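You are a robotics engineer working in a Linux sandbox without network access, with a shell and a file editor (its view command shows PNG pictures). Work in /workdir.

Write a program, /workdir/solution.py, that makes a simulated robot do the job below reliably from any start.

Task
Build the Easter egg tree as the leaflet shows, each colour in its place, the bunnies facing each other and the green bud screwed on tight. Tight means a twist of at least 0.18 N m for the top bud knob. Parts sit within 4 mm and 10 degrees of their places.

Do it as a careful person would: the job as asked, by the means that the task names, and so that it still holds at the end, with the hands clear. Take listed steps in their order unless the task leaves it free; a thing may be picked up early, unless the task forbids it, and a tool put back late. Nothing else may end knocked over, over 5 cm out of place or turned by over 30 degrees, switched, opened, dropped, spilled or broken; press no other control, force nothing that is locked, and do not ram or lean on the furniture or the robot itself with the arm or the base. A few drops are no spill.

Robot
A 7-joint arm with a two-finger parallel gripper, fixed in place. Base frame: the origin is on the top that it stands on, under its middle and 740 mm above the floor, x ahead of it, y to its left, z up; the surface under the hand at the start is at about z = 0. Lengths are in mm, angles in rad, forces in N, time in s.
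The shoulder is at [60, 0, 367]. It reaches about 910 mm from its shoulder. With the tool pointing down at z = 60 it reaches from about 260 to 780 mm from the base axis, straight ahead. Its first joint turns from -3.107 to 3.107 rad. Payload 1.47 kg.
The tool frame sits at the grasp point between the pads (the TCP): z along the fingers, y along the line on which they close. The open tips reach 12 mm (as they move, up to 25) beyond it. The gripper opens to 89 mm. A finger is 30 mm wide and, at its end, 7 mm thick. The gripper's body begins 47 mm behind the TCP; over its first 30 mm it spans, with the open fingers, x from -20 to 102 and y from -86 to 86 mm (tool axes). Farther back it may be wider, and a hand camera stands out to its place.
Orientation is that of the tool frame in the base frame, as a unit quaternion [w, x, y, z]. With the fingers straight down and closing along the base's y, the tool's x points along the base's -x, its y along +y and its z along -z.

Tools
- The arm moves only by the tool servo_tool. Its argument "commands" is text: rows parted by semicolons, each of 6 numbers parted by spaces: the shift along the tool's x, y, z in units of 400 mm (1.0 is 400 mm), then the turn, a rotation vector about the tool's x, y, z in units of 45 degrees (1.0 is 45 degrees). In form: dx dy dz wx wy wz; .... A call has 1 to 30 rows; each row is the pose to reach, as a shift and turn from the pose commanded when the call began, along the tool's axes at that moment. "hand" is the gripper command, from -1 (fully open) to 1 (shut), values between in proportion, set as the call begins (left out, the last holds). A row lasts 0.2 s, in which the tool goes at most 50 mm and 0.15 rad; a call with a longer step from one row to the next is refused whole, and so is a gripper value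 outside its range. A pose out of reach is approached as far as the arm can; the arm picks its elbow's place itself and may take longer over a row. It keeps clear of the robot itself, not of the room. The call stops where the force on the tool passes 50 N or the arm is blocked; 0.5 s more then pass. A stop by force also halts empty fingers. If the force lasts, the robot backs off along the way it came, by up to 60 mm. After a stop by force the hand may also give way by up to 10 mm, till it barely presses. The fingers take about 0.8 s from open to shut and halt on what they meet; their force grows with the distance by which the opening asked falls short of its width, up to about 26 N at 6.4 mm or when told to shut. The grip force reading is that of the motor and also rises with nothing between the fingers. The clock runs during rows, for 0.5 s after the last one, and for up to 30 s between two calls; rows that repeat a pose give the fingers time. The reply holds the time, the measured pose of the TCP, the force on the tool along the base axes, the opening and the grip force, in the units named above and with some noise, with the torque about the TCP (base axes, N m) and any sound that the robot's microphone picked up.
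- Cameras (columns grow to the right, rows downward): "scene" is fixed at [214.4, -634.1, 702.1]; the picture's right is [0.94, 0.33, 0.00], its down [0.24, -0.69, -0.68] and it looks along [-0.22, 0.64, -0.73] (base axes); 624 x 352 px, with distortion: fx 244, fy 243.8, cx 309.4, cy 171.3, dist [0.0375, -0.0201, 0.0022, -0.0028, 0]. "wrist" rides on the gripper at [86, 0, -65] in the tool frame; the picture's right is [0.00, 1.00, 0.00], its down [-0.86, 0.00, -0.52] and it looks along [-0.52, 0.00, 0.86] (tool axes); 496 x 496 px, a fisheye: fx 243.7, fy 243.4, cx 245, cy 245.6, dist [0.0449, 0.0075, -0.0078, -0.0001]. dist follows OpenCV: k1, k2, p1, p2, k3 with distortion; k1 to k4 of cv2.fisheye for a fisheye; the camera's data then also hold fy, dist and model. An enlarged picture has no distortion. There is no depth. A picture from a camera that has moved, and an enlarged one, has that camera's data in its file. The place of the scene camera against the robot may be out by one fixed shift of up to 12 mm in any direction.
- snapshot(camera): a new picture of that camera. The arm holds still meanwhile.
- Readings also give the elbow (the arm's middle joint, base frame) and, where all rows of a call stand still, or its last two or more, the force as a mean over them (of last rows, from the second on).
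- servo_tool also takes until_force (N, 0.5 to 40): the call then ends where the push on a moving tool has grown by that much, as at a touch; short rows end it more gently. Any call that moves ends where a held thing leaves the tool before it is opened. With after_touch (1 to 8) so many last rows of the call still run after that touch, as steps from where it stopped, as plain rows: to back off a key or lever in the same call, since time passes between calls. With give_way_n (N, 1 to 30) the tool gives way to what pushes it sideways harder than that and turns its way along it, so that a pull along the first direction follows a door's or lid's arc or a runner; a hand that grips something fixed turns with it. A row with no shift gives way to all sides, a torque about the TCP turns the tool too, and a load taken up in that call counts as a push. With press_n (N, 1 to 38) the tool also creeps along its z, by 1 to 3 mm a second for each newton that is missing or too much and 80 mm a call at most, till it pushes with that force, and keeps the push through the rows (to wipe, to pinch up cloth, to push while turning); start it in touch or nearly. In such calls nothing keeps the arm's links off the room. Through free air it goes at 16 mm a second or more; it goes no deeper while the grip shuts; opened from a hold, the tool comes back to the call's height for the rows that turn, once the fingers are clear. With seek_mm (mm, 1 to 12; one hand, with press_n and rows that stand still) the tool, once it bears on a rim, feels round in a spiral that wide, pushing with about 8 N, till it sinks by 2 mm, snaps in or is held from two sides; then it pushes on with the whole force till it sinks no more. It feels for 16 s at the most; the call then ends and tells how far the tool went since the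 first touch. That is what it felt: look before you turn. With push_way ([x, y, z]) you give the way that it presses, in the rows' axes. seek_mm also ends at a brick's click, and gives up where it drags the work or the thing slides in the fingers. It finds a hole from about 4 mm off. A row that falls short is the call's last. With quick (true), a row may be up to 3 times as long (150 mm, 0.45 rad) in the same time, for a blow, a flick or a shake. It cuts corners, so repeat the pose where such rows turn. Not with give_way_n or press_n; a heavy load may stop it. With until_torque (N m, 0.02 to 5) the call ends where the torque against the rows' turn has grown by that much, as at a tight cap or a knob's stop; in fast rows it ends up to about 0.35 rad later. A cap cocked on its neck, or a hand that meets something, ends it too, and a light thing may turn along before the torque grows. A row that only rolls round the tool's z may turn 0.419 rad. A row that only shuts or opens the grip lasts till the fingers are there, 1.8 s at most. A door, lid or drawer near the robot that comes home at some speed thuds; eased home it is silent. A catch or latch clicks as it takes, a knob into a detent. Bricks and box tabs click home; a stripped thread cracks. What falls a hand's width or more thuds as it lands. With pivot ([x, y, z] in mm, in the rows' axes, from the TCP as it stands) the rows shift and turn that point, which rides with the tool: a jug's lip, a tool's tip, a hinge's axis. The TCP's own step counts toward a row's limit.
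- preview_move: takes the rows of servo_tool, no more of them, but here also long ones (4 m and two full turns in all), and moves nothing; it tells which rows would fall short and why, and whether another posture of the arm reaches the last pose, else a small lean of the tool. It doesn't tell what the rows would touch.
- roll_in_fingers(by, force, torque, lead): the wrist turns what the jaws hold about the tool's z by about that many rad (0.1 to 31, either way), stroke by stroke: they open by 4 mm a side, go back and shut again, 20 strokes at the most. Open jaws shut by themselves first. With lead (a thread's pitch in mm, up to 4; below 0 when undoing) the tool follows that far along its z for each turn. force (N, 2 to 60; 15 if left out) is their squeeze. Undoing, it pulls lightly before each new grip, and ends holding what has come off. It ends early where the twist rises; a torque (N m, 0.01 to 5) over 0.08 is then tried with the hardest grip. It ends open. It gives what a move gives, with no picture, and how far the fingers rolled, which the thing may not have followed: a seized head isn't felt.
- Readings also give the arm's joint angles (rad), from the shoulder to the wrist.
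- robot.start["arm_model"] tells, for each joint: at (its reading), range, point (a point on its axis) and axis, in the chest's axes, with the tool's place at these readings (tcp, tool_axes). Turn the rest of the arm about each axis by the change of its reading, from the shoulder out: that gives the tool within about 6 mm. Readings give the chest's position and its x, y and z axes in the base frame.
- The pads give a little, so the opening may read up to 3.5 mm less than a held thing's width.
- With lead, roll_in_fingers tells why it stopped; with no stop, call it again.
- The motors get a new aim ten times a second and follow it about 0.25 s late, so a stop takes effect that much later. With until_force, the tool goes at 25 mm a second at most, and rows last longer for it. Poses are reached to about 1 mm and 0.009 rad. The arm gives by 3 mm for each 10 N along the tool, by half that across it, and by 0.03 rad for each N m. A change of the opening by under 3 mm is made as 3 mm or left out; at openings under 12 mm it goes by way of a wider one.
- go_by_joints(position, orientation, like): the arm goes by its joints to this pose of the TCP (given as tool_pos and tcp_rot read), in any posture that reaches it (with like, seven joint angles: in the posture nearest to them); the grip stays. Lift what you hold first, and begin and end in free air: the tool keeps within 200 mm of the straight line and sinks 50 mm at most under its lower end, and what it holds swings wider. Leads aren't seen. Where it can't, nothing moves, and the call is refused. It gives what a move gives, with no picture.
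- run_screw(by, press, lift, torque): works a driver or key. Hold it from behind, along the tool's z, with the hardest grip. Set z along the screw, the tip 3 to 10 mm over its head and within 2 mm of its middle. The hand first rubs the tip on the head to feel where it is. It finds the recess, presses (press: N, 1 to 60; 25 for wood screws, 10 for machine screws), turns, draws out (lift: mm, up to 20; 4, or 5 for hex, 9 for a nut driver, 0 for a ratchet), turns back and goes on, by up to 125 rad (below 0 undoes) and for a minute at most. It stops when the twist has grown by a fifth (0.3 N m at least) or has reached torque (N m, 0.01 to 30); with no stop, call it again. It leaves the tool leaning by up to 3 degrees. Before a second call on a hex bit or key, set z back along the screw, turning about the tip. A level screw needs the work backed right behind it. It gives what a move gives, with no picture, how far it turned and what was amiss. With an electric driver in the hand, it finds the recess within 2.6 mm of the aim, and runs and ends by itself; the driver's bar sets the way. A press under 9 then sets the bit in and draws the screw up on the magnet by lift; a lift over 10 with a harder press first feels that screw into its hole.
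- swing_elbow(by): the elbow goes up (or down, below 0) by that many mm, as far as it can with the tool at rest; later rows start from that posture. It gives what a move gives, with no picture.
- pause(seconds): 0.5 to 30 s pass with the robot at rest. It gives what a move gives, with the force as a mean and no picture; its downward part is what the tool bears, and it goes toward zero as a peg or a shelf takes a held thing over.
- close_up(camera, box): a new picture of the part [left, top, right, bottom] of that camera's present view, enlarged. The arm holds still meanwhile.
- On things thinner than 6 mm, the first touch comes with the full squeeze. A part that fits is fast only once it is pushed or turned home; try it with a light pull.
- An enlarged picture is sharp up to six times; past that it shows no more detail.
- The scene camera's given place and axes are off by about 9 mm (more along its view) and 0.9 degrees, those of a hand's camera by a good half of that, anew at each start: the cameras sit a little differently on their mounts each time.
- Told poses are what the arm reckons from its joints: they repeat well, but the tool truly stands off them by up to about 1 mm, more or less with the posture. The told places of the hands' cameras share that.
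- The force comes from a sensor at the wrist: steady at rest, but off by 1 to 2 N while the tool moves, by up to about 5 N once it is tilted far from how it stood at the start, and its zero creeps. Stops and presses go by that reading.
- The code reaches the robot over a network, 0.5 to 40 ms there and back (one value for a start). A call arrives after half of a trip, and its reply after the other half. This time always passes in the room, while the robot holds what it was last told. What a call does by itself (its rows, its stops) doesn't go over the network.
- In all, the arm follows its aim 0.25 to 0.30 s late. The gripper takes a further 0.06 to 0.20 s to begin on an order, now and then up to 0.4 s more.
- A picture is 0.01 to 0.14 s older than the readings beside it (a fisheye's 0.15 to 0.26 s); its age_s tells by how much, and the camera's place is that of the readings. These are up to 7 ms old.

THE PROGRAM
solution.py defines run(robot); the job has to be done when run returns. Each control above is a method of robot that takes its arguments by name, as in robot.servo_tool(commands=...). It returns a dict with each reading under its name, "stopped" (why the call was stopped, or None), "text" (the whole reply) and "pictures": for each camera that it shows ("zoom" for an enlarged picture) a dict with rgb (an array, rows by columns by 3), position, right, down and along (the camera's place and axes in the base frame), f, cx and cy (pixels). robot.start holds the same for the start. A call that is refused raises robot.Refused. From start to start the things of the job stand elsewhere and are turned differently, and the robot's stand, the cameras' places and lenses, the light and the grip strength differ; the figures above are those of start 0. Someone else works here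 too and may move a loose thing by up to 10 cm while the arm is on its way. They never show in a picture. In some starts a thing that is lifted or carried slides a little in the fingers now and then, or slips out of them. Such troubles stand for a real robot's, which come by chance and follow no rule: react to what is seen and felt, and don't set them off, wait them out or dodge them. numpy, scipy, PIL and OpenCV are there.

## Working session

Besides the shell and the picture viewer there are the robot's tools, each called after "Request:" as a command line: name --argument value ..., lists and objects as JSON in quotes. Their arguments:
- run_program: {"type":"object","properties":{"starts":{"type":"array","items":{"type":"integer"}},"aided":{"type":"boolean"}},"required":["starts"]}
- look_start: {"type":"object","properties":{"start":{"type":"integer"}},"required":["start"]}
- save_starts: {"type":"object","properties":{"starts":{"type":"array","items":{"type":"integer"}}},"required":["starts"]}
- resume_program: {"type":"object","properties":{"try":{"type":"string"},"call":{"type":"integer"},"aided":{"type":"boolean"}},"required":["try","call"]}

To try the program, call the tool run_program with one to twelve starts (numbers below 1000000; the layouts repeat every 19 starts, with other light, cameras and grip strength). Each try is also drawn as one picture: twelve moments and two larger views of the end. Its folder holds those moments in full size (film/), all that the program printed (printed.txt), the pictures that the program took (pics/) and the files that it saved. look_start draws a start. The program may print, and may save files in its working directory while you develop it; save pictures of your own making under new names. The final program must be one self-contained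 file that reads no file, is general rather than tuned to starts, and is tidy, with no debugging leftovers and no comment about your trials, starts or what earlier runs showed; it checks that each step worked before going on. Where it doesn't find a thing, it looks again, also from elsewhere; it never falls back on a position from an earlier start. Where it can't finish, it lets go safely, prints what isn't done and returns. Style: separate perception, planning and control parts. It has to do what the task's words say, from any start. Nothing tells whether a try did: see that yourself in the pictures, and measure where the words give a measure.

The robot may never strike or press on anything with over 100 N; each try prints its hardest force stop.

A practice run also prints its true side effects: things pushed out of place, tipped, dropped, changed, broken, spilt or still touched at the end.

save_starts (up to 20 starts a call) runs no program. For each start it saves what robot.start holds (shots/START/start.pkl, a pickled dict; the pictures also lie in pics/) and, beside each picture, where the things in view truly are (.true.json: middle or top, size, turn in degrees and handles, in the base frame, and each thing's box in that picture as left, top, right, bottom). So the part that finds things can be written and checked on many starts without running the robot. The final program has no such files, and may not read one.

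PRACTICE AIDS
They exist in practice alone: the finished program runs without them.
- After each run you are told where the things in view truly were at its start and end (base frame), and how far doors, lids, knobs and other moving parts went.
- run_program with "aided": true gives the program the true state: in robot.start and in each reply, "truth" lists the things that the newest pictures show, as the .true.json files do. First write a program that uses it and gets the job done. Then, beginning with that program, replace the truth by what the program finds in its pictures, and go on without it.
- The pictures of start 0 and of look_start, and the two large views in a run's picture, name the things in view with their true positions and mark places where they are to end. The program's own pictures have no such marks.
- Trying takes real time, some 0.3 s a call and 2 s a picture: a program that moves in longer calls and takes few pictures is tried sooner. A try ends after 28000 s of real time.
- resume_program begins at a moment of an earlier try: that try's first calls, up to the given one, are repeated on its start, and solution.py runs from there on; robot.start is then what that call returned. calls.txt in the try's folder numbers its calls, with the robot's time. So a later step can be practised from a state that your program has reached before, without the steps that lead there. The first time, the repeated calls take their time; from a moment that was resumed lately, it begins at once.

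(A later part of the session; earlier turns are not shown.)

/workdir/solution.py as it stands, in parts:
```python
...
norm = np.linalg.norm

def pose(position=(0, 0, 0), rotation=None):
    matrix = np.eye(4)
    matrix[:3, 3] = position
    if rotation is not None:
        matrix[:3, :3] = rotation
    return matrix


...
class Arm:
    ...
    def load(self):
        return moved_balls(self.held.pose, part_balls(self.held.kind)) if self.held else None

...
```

View /workdir/tmp/ends.png

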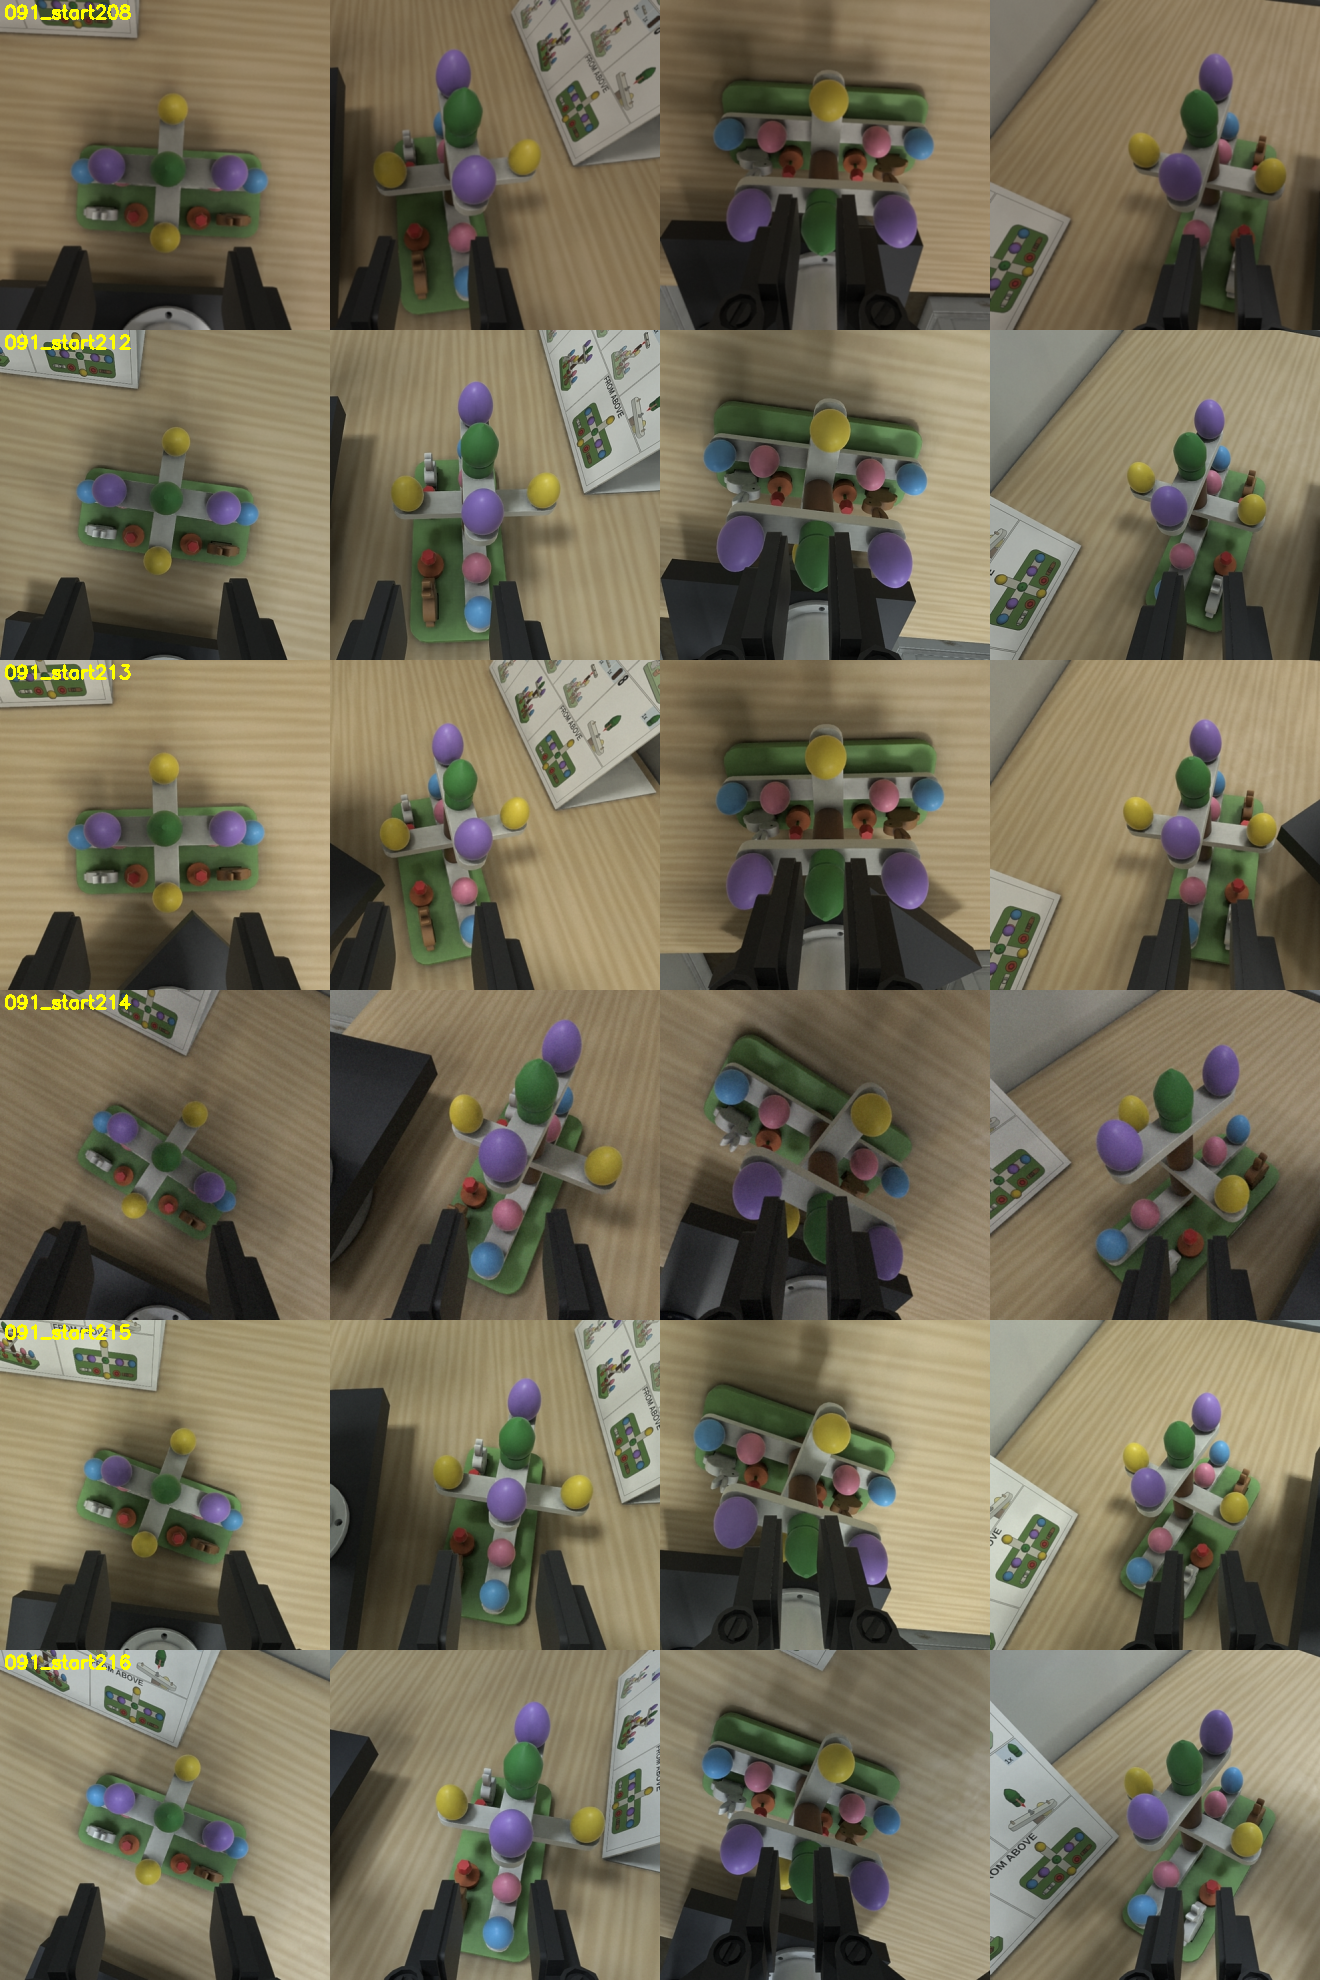

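```bash
cd /workdir && cat dev/ends.py; ls runs/091_start213/film; ls runs/091_start213/pics | tail -8; tail -n 3 runs/091_start213/calls.txt | cut -c1-300; grep -n "torque" runs/091_start213/calls.txt | tail -12 | cut -c1-260; grep -n "TIGHT\|def tighten\|def screw" solution.py
```

```text
import sys,glob,cv2,numpy as np
rows=[]
for d in sorted(glob.glob(f'/workdir/runs/{sys.argv[1]}*')):
    if len(sys.argv)>2 and d.split('start')[1] not in sys.argv[2:]: continue
    z=sorted(glob.glob(d+'/pics/*_zoom.png'),key=lambda p:int(p.split('/')[-1].split('_')[0]))[-6:]
    ims=[cv2.resize(cv2.imread(z[i]),(330,330),interpolation=cv2.INTER_AREA) for i in (0,1,3,5)]
    cv2.putText(ims[0],d.split('/')[-1],(4,18),0,0.6,(0,255,255),2); rows.append(np.hstack(ims))
cv2.imwrite('/workdir/tmp/ends.png',np.vstack(rows))
00_0s.png
01_59s.png
02_119s.png
03_192s.png
04_269s.png
05_473s.png
06_655s.png
07_972s.png
08_1136s.png
09_1408s.png
10_1654s.png
11_2019s.png
982_wrist.json
982_wrist.png
983_zoom.json
983_zoom.png
991_wrist.json
991_wrist.png
992_zoom.json
992_zoom.png
1341 1999.7 s close_up
1342 2016.7 s preview_move
1343 2018.6 s servo_tool
192:PLACE_TOLERANCE, ANGLE_TOLERANCE, TIGHT_TORQUE = 4.0, 10.0, 0.18
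2264:BUD_OPENING, SURE_TORQUE = 45.0, 1.2 * TIGHT_TORQUE
2623:    def tighten(self, step):
2632:            if arm.roll(home, BUD_OPENING, by=20, force=15, torque=TIGHT_TORQUE, lead=THREAD_LEAD):
2635:        while len(twists) < 3 and max(twists, default=0) < 1.6 * TIGHT_TORQUE:
2636:            arm.roll(home, BUD_OPENING, by=1.5, force=60, torque=2 * TIGHT_TORQUE)
```

View /workdir/runs/091_start213/film.png

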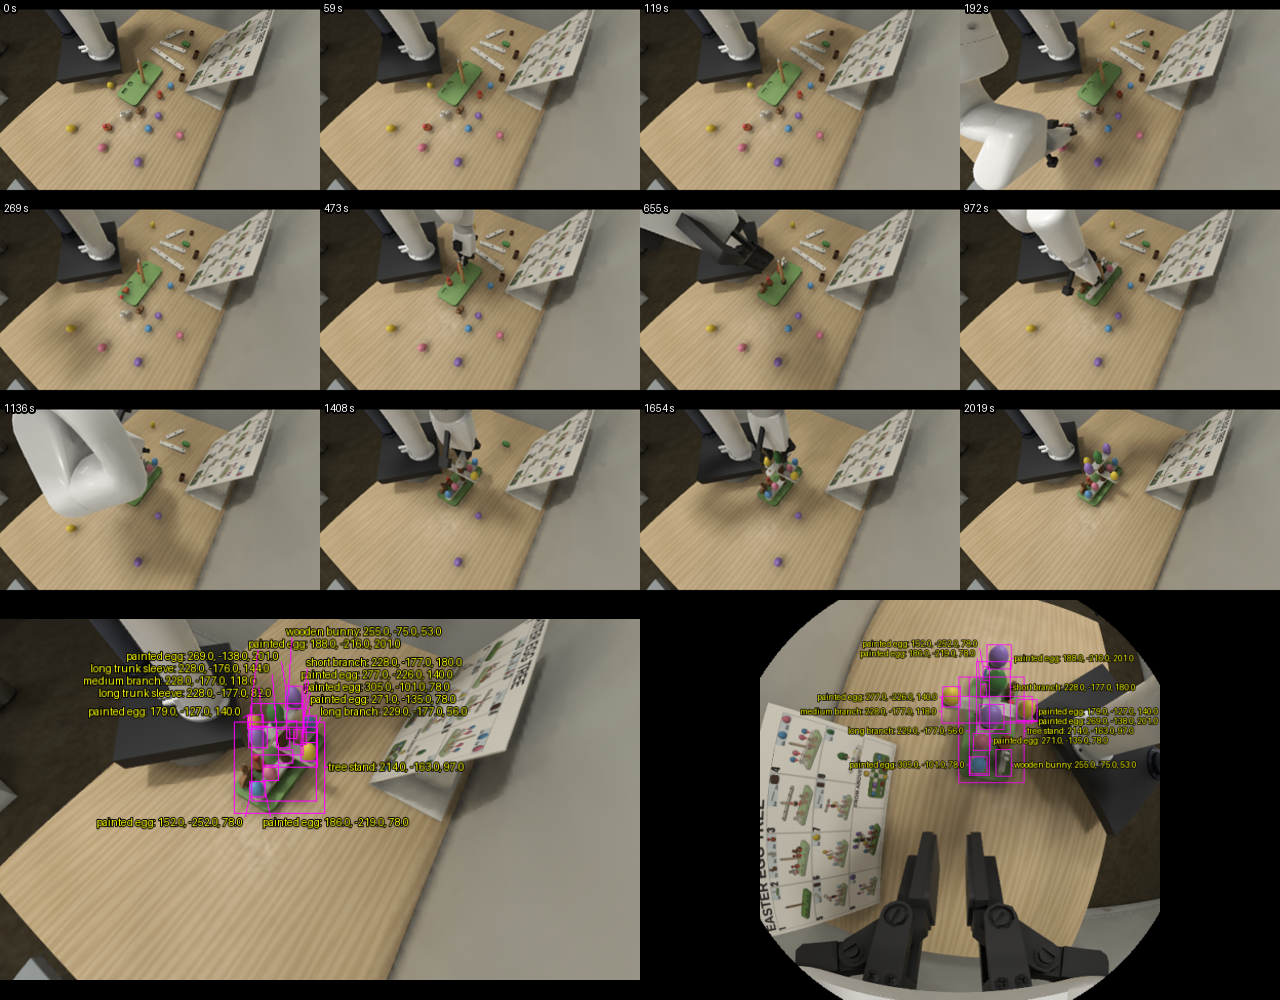

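```bash
cd /workdir && sed -n 2620,2650p solution.py; cat runs/091_start213/pics/992_zoom.json; echo; cat > dev/bunnies.py <<'EOF'
import glob,json,cv2,numpy as np
stands={203:(264,-55,-95),204:(268,205,-87),205:(468,38,12),206:(250,-102,-108),207:(275,123,-77),238:(249,-210,-106),
208:(259,6,-91),212:(295,33,-90),213:(214,-163,-135),214:(281,113,-96),215:(288,30,-103),216:(343,124,-87)}
tiles=[]
for s,(x,y,a) in stands.items():
    d=glob.glob(f'/workdir/runs/09[01]_start{s}')[0]
    z=sorted(glob.glob(d+'/pics/*_zoom.png'),key=lambda p:int(p.split('/')[-1].split('_')[0]))[-6:]
    c,si=np.cos(np.radians(a)),np.sin(np.radians(a)); R=np.array([[c,-si,0],[si,c,0],[0,0,1]])
    row=[]
    for sx in (-1,1):
        best=None
        for p in z:
            j=json.load(open(p[:-4]+'.json')); 
            cam=np.array(j['position']); loc=R.T@(cam-np.array([x,y,0]))
            v=loc-np.array([sx*90,-34.4,53]); v/=np.linalg.norm(v)
            M=np.array([j['right'],j['down'],j['along']])
            # warp the bunny's own plane into the picture
            u,w=np.meshgrid(np.linspace(-40,40,200),np.linspace(100,10,225))
            P=np.stack([sx*90+u,-34.4+0*u,w],-1)@R.T+np.array([x,y,0])
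            Q=(P-cam)@M.T
            mx=(Q[...,0]/Q[...,2]*j['f']+j['cx']).astype('f4'); my=(Q[...,1]/Q[...,2]*j['f']+j['cy']).astype('f4')
            im=cv2.imread(p)
            inside=((mx>0)&(my>0)&(mx<im.shape[1])&(my<im.shape[0])).mean()
            score=-v[1]*inside
            if best is None or score>best[0]: best=(score,cv2.remap(im,mx,my,cv2.INTER_CUBIC))
        row.append(np.clip(best[1]*1.5,0,255).astype('u1'))
    t=np.hstack(row); cv2.putText(t,str(s),(4,18),0,0.6,(0,255,255),2); tiles.append(cv2.copyMakeBorder(t,3,3,8,8,0))
cv2.imwrite('/workdir/tmp/bunnies.png',np.vstack([np.hstack(tiles[i:i+3]) for i in range(0,12,3)]))
EOF
python3 dev/bunnies.py
```

```text
                return False
        raise Misheld(f"the {step.kind.name} is stuck on its way home")

    def tighten(self, step):
        """Screws down the bud, which is between the fingers, and measures how tight it is."""
        arm, upright = self.arm, self.scene.seat(step) @ self.bud_grasp
        arm.held, miss = None, to_vector(inv(upright) @ arm.tool)
        if norm(miss[:2]) > 1.2 or abs(miss[2]) > 4 or np.degrees(norm(miss[3:5])) > 2:
            arm.set_gap(BUD_OPENING)
            arm.settle_at(upright)
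        home = shift(0, 0, -THREAD_LENGTH / 2) @ upright
        for _ in range(5):
            if arm.roll(home, BUD_OPENING, by=20, force=15, torque=TIGHT_TORQUE, lead=THREAD_LEAD):
                break
        twists = []
        while len(twists) < 3 and max(twists, default=0) < 1.6 * TIGHT_TORQUE:
            arm.roll(home, BUD_OPENING, by=1.5, force=60, torque=2 * TIGHT_TORQUE)
            twists.append(arm.twist())
        require(max(twists) > SURE_TORQUE or self.setbacks > 1, "the bud does not come tight")
        self.bud_twist = max(twists)

    def return_to_bud(self, step):
        """Goes on with a bud that is on the post but is not screwed down yet."""
        arm, scene = self.arm, self.scene
        arm.set_gap(BUD_OPENING)
        tool = scene.seat(step) @ self.bud_grasp
        arm.travel(self.space(), shift(0, 0, HOVER) @ tool, then=[tool])
        self.check_stand()
        with arm.way_back():
            arm.line_to(scene.seat(step) @ self.bud_grasp, 5, until_force=4)
        self.tighten(step)
{"position": [313.0, -263.7, 298.1], "right": [-0.7086, -0.7057, -0.0034], "down": [-0.5142, 0.5132, 0.6872], "along": [-0.4833, 0.4887, -0.7265], "f": 513.2, "cx": 262.1, "cy": 419.6, "age_s": 0.247}
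```

View /workdir/tmp/bunnies.png

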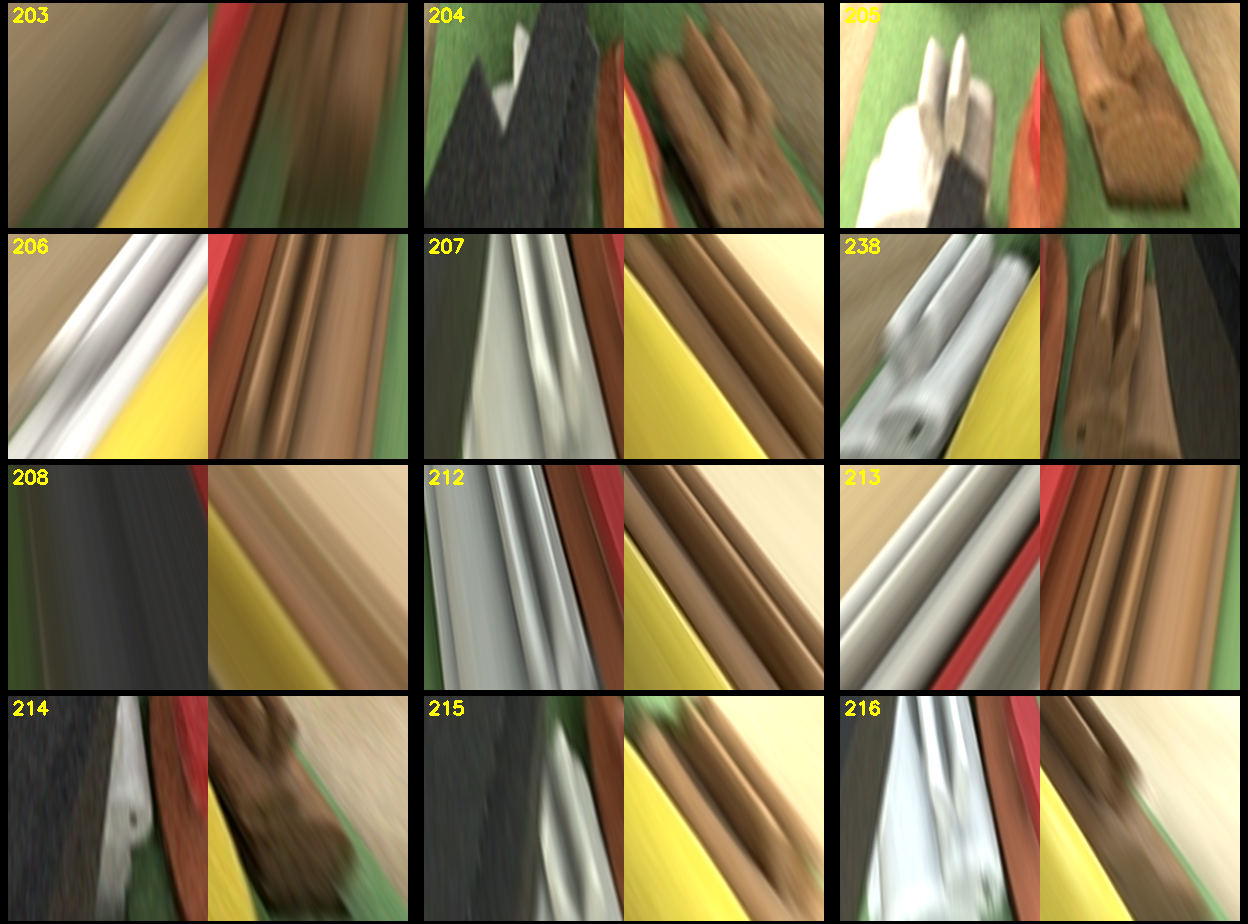

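```bash
cd /workdir && cat > dev/bunnies.py <<'EOF'
import glob,json,cv2,numpy as np
stands={203:(264,-55,-95),204:(268,205,-87),205:(468,38,12),206:(250,-102,-108),207:(275,123,-77),238:(249,-210,-106),
208:(259,6,-91),212:(295,33,-90),213:(214,-163,-135),214:(281,113,-96),215:(288,30,-103),216:(343,124,-87)}
tiles=[]
for s,(x,y,a) in stands.items():
    d=glob.glob(f'/workdir/runs/09[01]_start{s}')[0]
    z=sorted(glob.glob(d+'/pics/*_zoom.png'),key=lambda p:int(p.split('/')[-1].split('_')[0]))
    z=z[len(z)//4:]
    c,si=np.cos(np.radians(a)),np.sin(np.radians(a)); R=np.array([[c,-si,0],[si,c,0],[0,0,1]])
    row=[]
    for sx in (-1,1):
        best=None
        for p in z:
            j=json.load(open(p[:-4]+'.json'))
            cam=np.array(j['position']); loc=R.T@(cam-np.array([x,y,0]))
            v=loc-np.array([sx*90,-34.4,53]); v/=np.linalg.norm(v)
            if abs(v[1])<0.25: continue
            M=np.array([j['right'],j['down'],j['along']])
            u,w=np.meshgrid(np.linspace(-40,40,200),np.linspace(100,10,225))
            P=np.stack([sx*90+u,-34.4+np.sign(v[1])*6+0*u,w],-1)@R.T+np.array([x,y,0])
            Q=(P-cam)@M.T
            if Q[...,2].min()<20: continue
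            mx=(Q[...,0]/Q[...,2]*j['f']+j['cx']).astype('f4'); my=(Q[...,1]/Q[...,2]*j['f']+j['cy']).astype('f4')
            im=cv2.imread(p)
            inside=((mx>0)&(my>0)&(mx<im.shape[1])&(my<im.shape[0])).mean()
            if inside<0.9: continue
            t=cv2.remap(im,mx,my,cv2.INTER_CUBIC)
            h=cv2.cvtColor(t,cv2.COLOR_BGR2HSV)[70:190,65:135].reshape(-1,3).astype(float)
            m=((h[:,1]<60)&(h[:,2]>55)) if sx<0 else ((h[:,0]>7)&(h[:,0]<19)&(h[:,1]>115))
            score=min(m.mean(),0.8)**3*abs(v[1])
            if best is None or score>best[0]: best=(score,t)
        t=best[1] if best else np.zeros((225,200,3),'u1')
        row.append(np.clip(t*1.4,0,255).astype('u1'))
    t=np.hstack(row); cv2.putText(t,str(s),(4,18),0,0.6,(0,255,255),2); tiles.append(cv2.copyMakeBorder(t,3,3,8,8,0))
cv2.imwrite('/workdir/tmp/bunnies.png',np.vstack([np.hstack(tiles[i:i+3]) for i in range(0,12,3)]))
EOF
python3 dev/bunnies.py; grep -n "bud_twist" solution.py
```

```text
2282:        self.in_transit = self.bud_grasp = self.bud_twist = None
2639:        self.bud_twist = max(twists)
2671:            self.bud_grasp, self.bud_twist = shift(0, 0, THREAD_LENGTH) @ symmetry @ transfer.grasp, None
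2714:            if step.kind is BUD and self.bud_twist is None:
2734:        if self.bud_twist is None or self.bud_twist <= SURE_TORQUE:
```

View /workdir/tmp/bunnies.png

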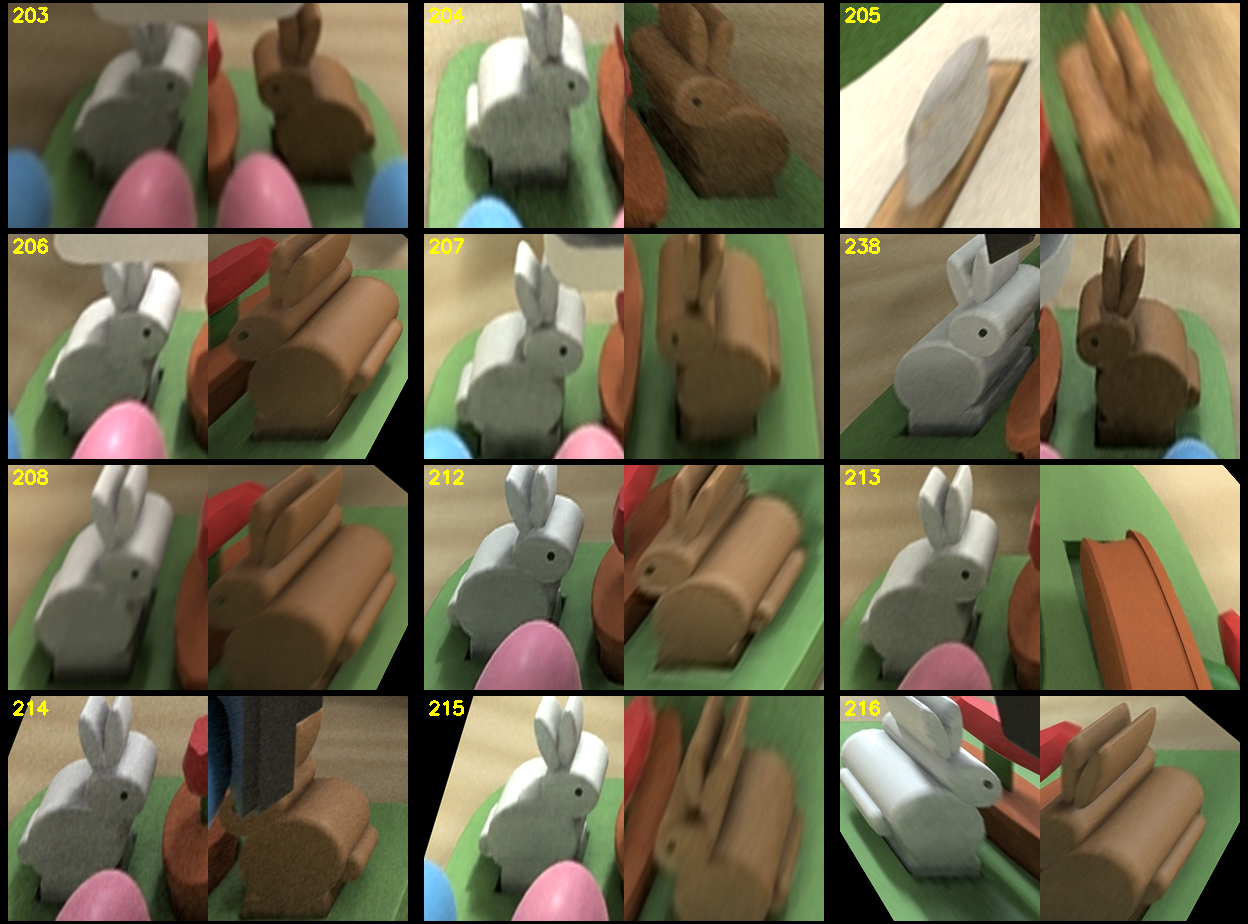

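```bash
cd /workdir && python3 - <<'EOF'
import glob,cv2,numpy as np
d='runs/091_start213'
z=sorted(glob.glob(d+'/pics/*_zoom.png'),key=lambda p:int(p.split('/')[-1].split('_')[0]))[-6:]
print(z)
ims=[np.clip(cv2.resize(cv2.imread(z[i]),(700,700))*1.4,0,255).astype('u1') for i in (2,3)]
cv2.imwrite('tmp/b213.png',np.hstack(ims))
EOF
sed -n 2725,2753p solution.py; cmp solution.py tmp/final_090.py && echo unchanged
```

```text
['runs/091_start213/pics/1375_zoom.png', 'runs/091_start213/pics/1381_zoom.png', 'runs/091_start213/pics/1386_zoom.png', 'runs/091_start213/pics/1391_zoom.png', 'runs/091_start213/pics/1397_zoom.png', 'runs/091_start213/pics/1403_zoom.png']
                self.arm.rise(self.space())

    def finish(self):
        """Leaves the hand empty and high above the table, and tells what is not done."""
        with contextlib.suppress(Trouble):
            self.free_hand()
            if self.scene.stand:
                self.arm.unwind(self.space())
        undone = [step.kind.name for step in self.steps if step in self.missing() + self.doubtful]
        if self.bud_twist is None or self.bud_twist <= SURE_TORQUE:
            undone.append("tightening the bud")
        print("Not done: " + ", ".join(undone) if undone else "The tree is built and the bud is tight.")

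    def run(self):
        for _ in range(self.SETBACKS_IN_ALL):
            try:
                self.work()
                break
            except Exception as trouble:  # whatever goes wrong, the hand is made safe and everything is looked at anew
                print(f"Setback: {trouble}.")
                self.setbacks += 1
                self.back_off(trouble)
                if self.setbacks == self.SETBACKS_IN_A_ROW:
                    break
        self.finish()


def run(robot):
    Job(robot).run()
unchanged
```

View /workdir/tmp/b213.png

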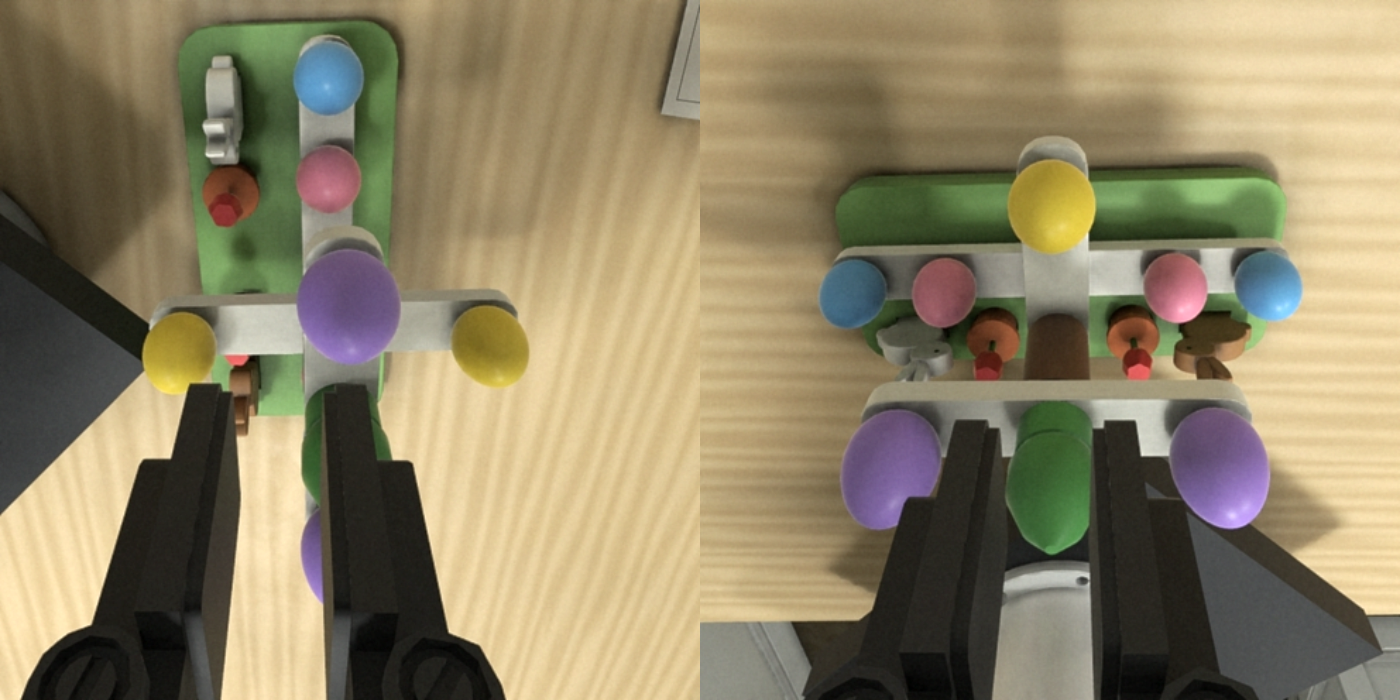

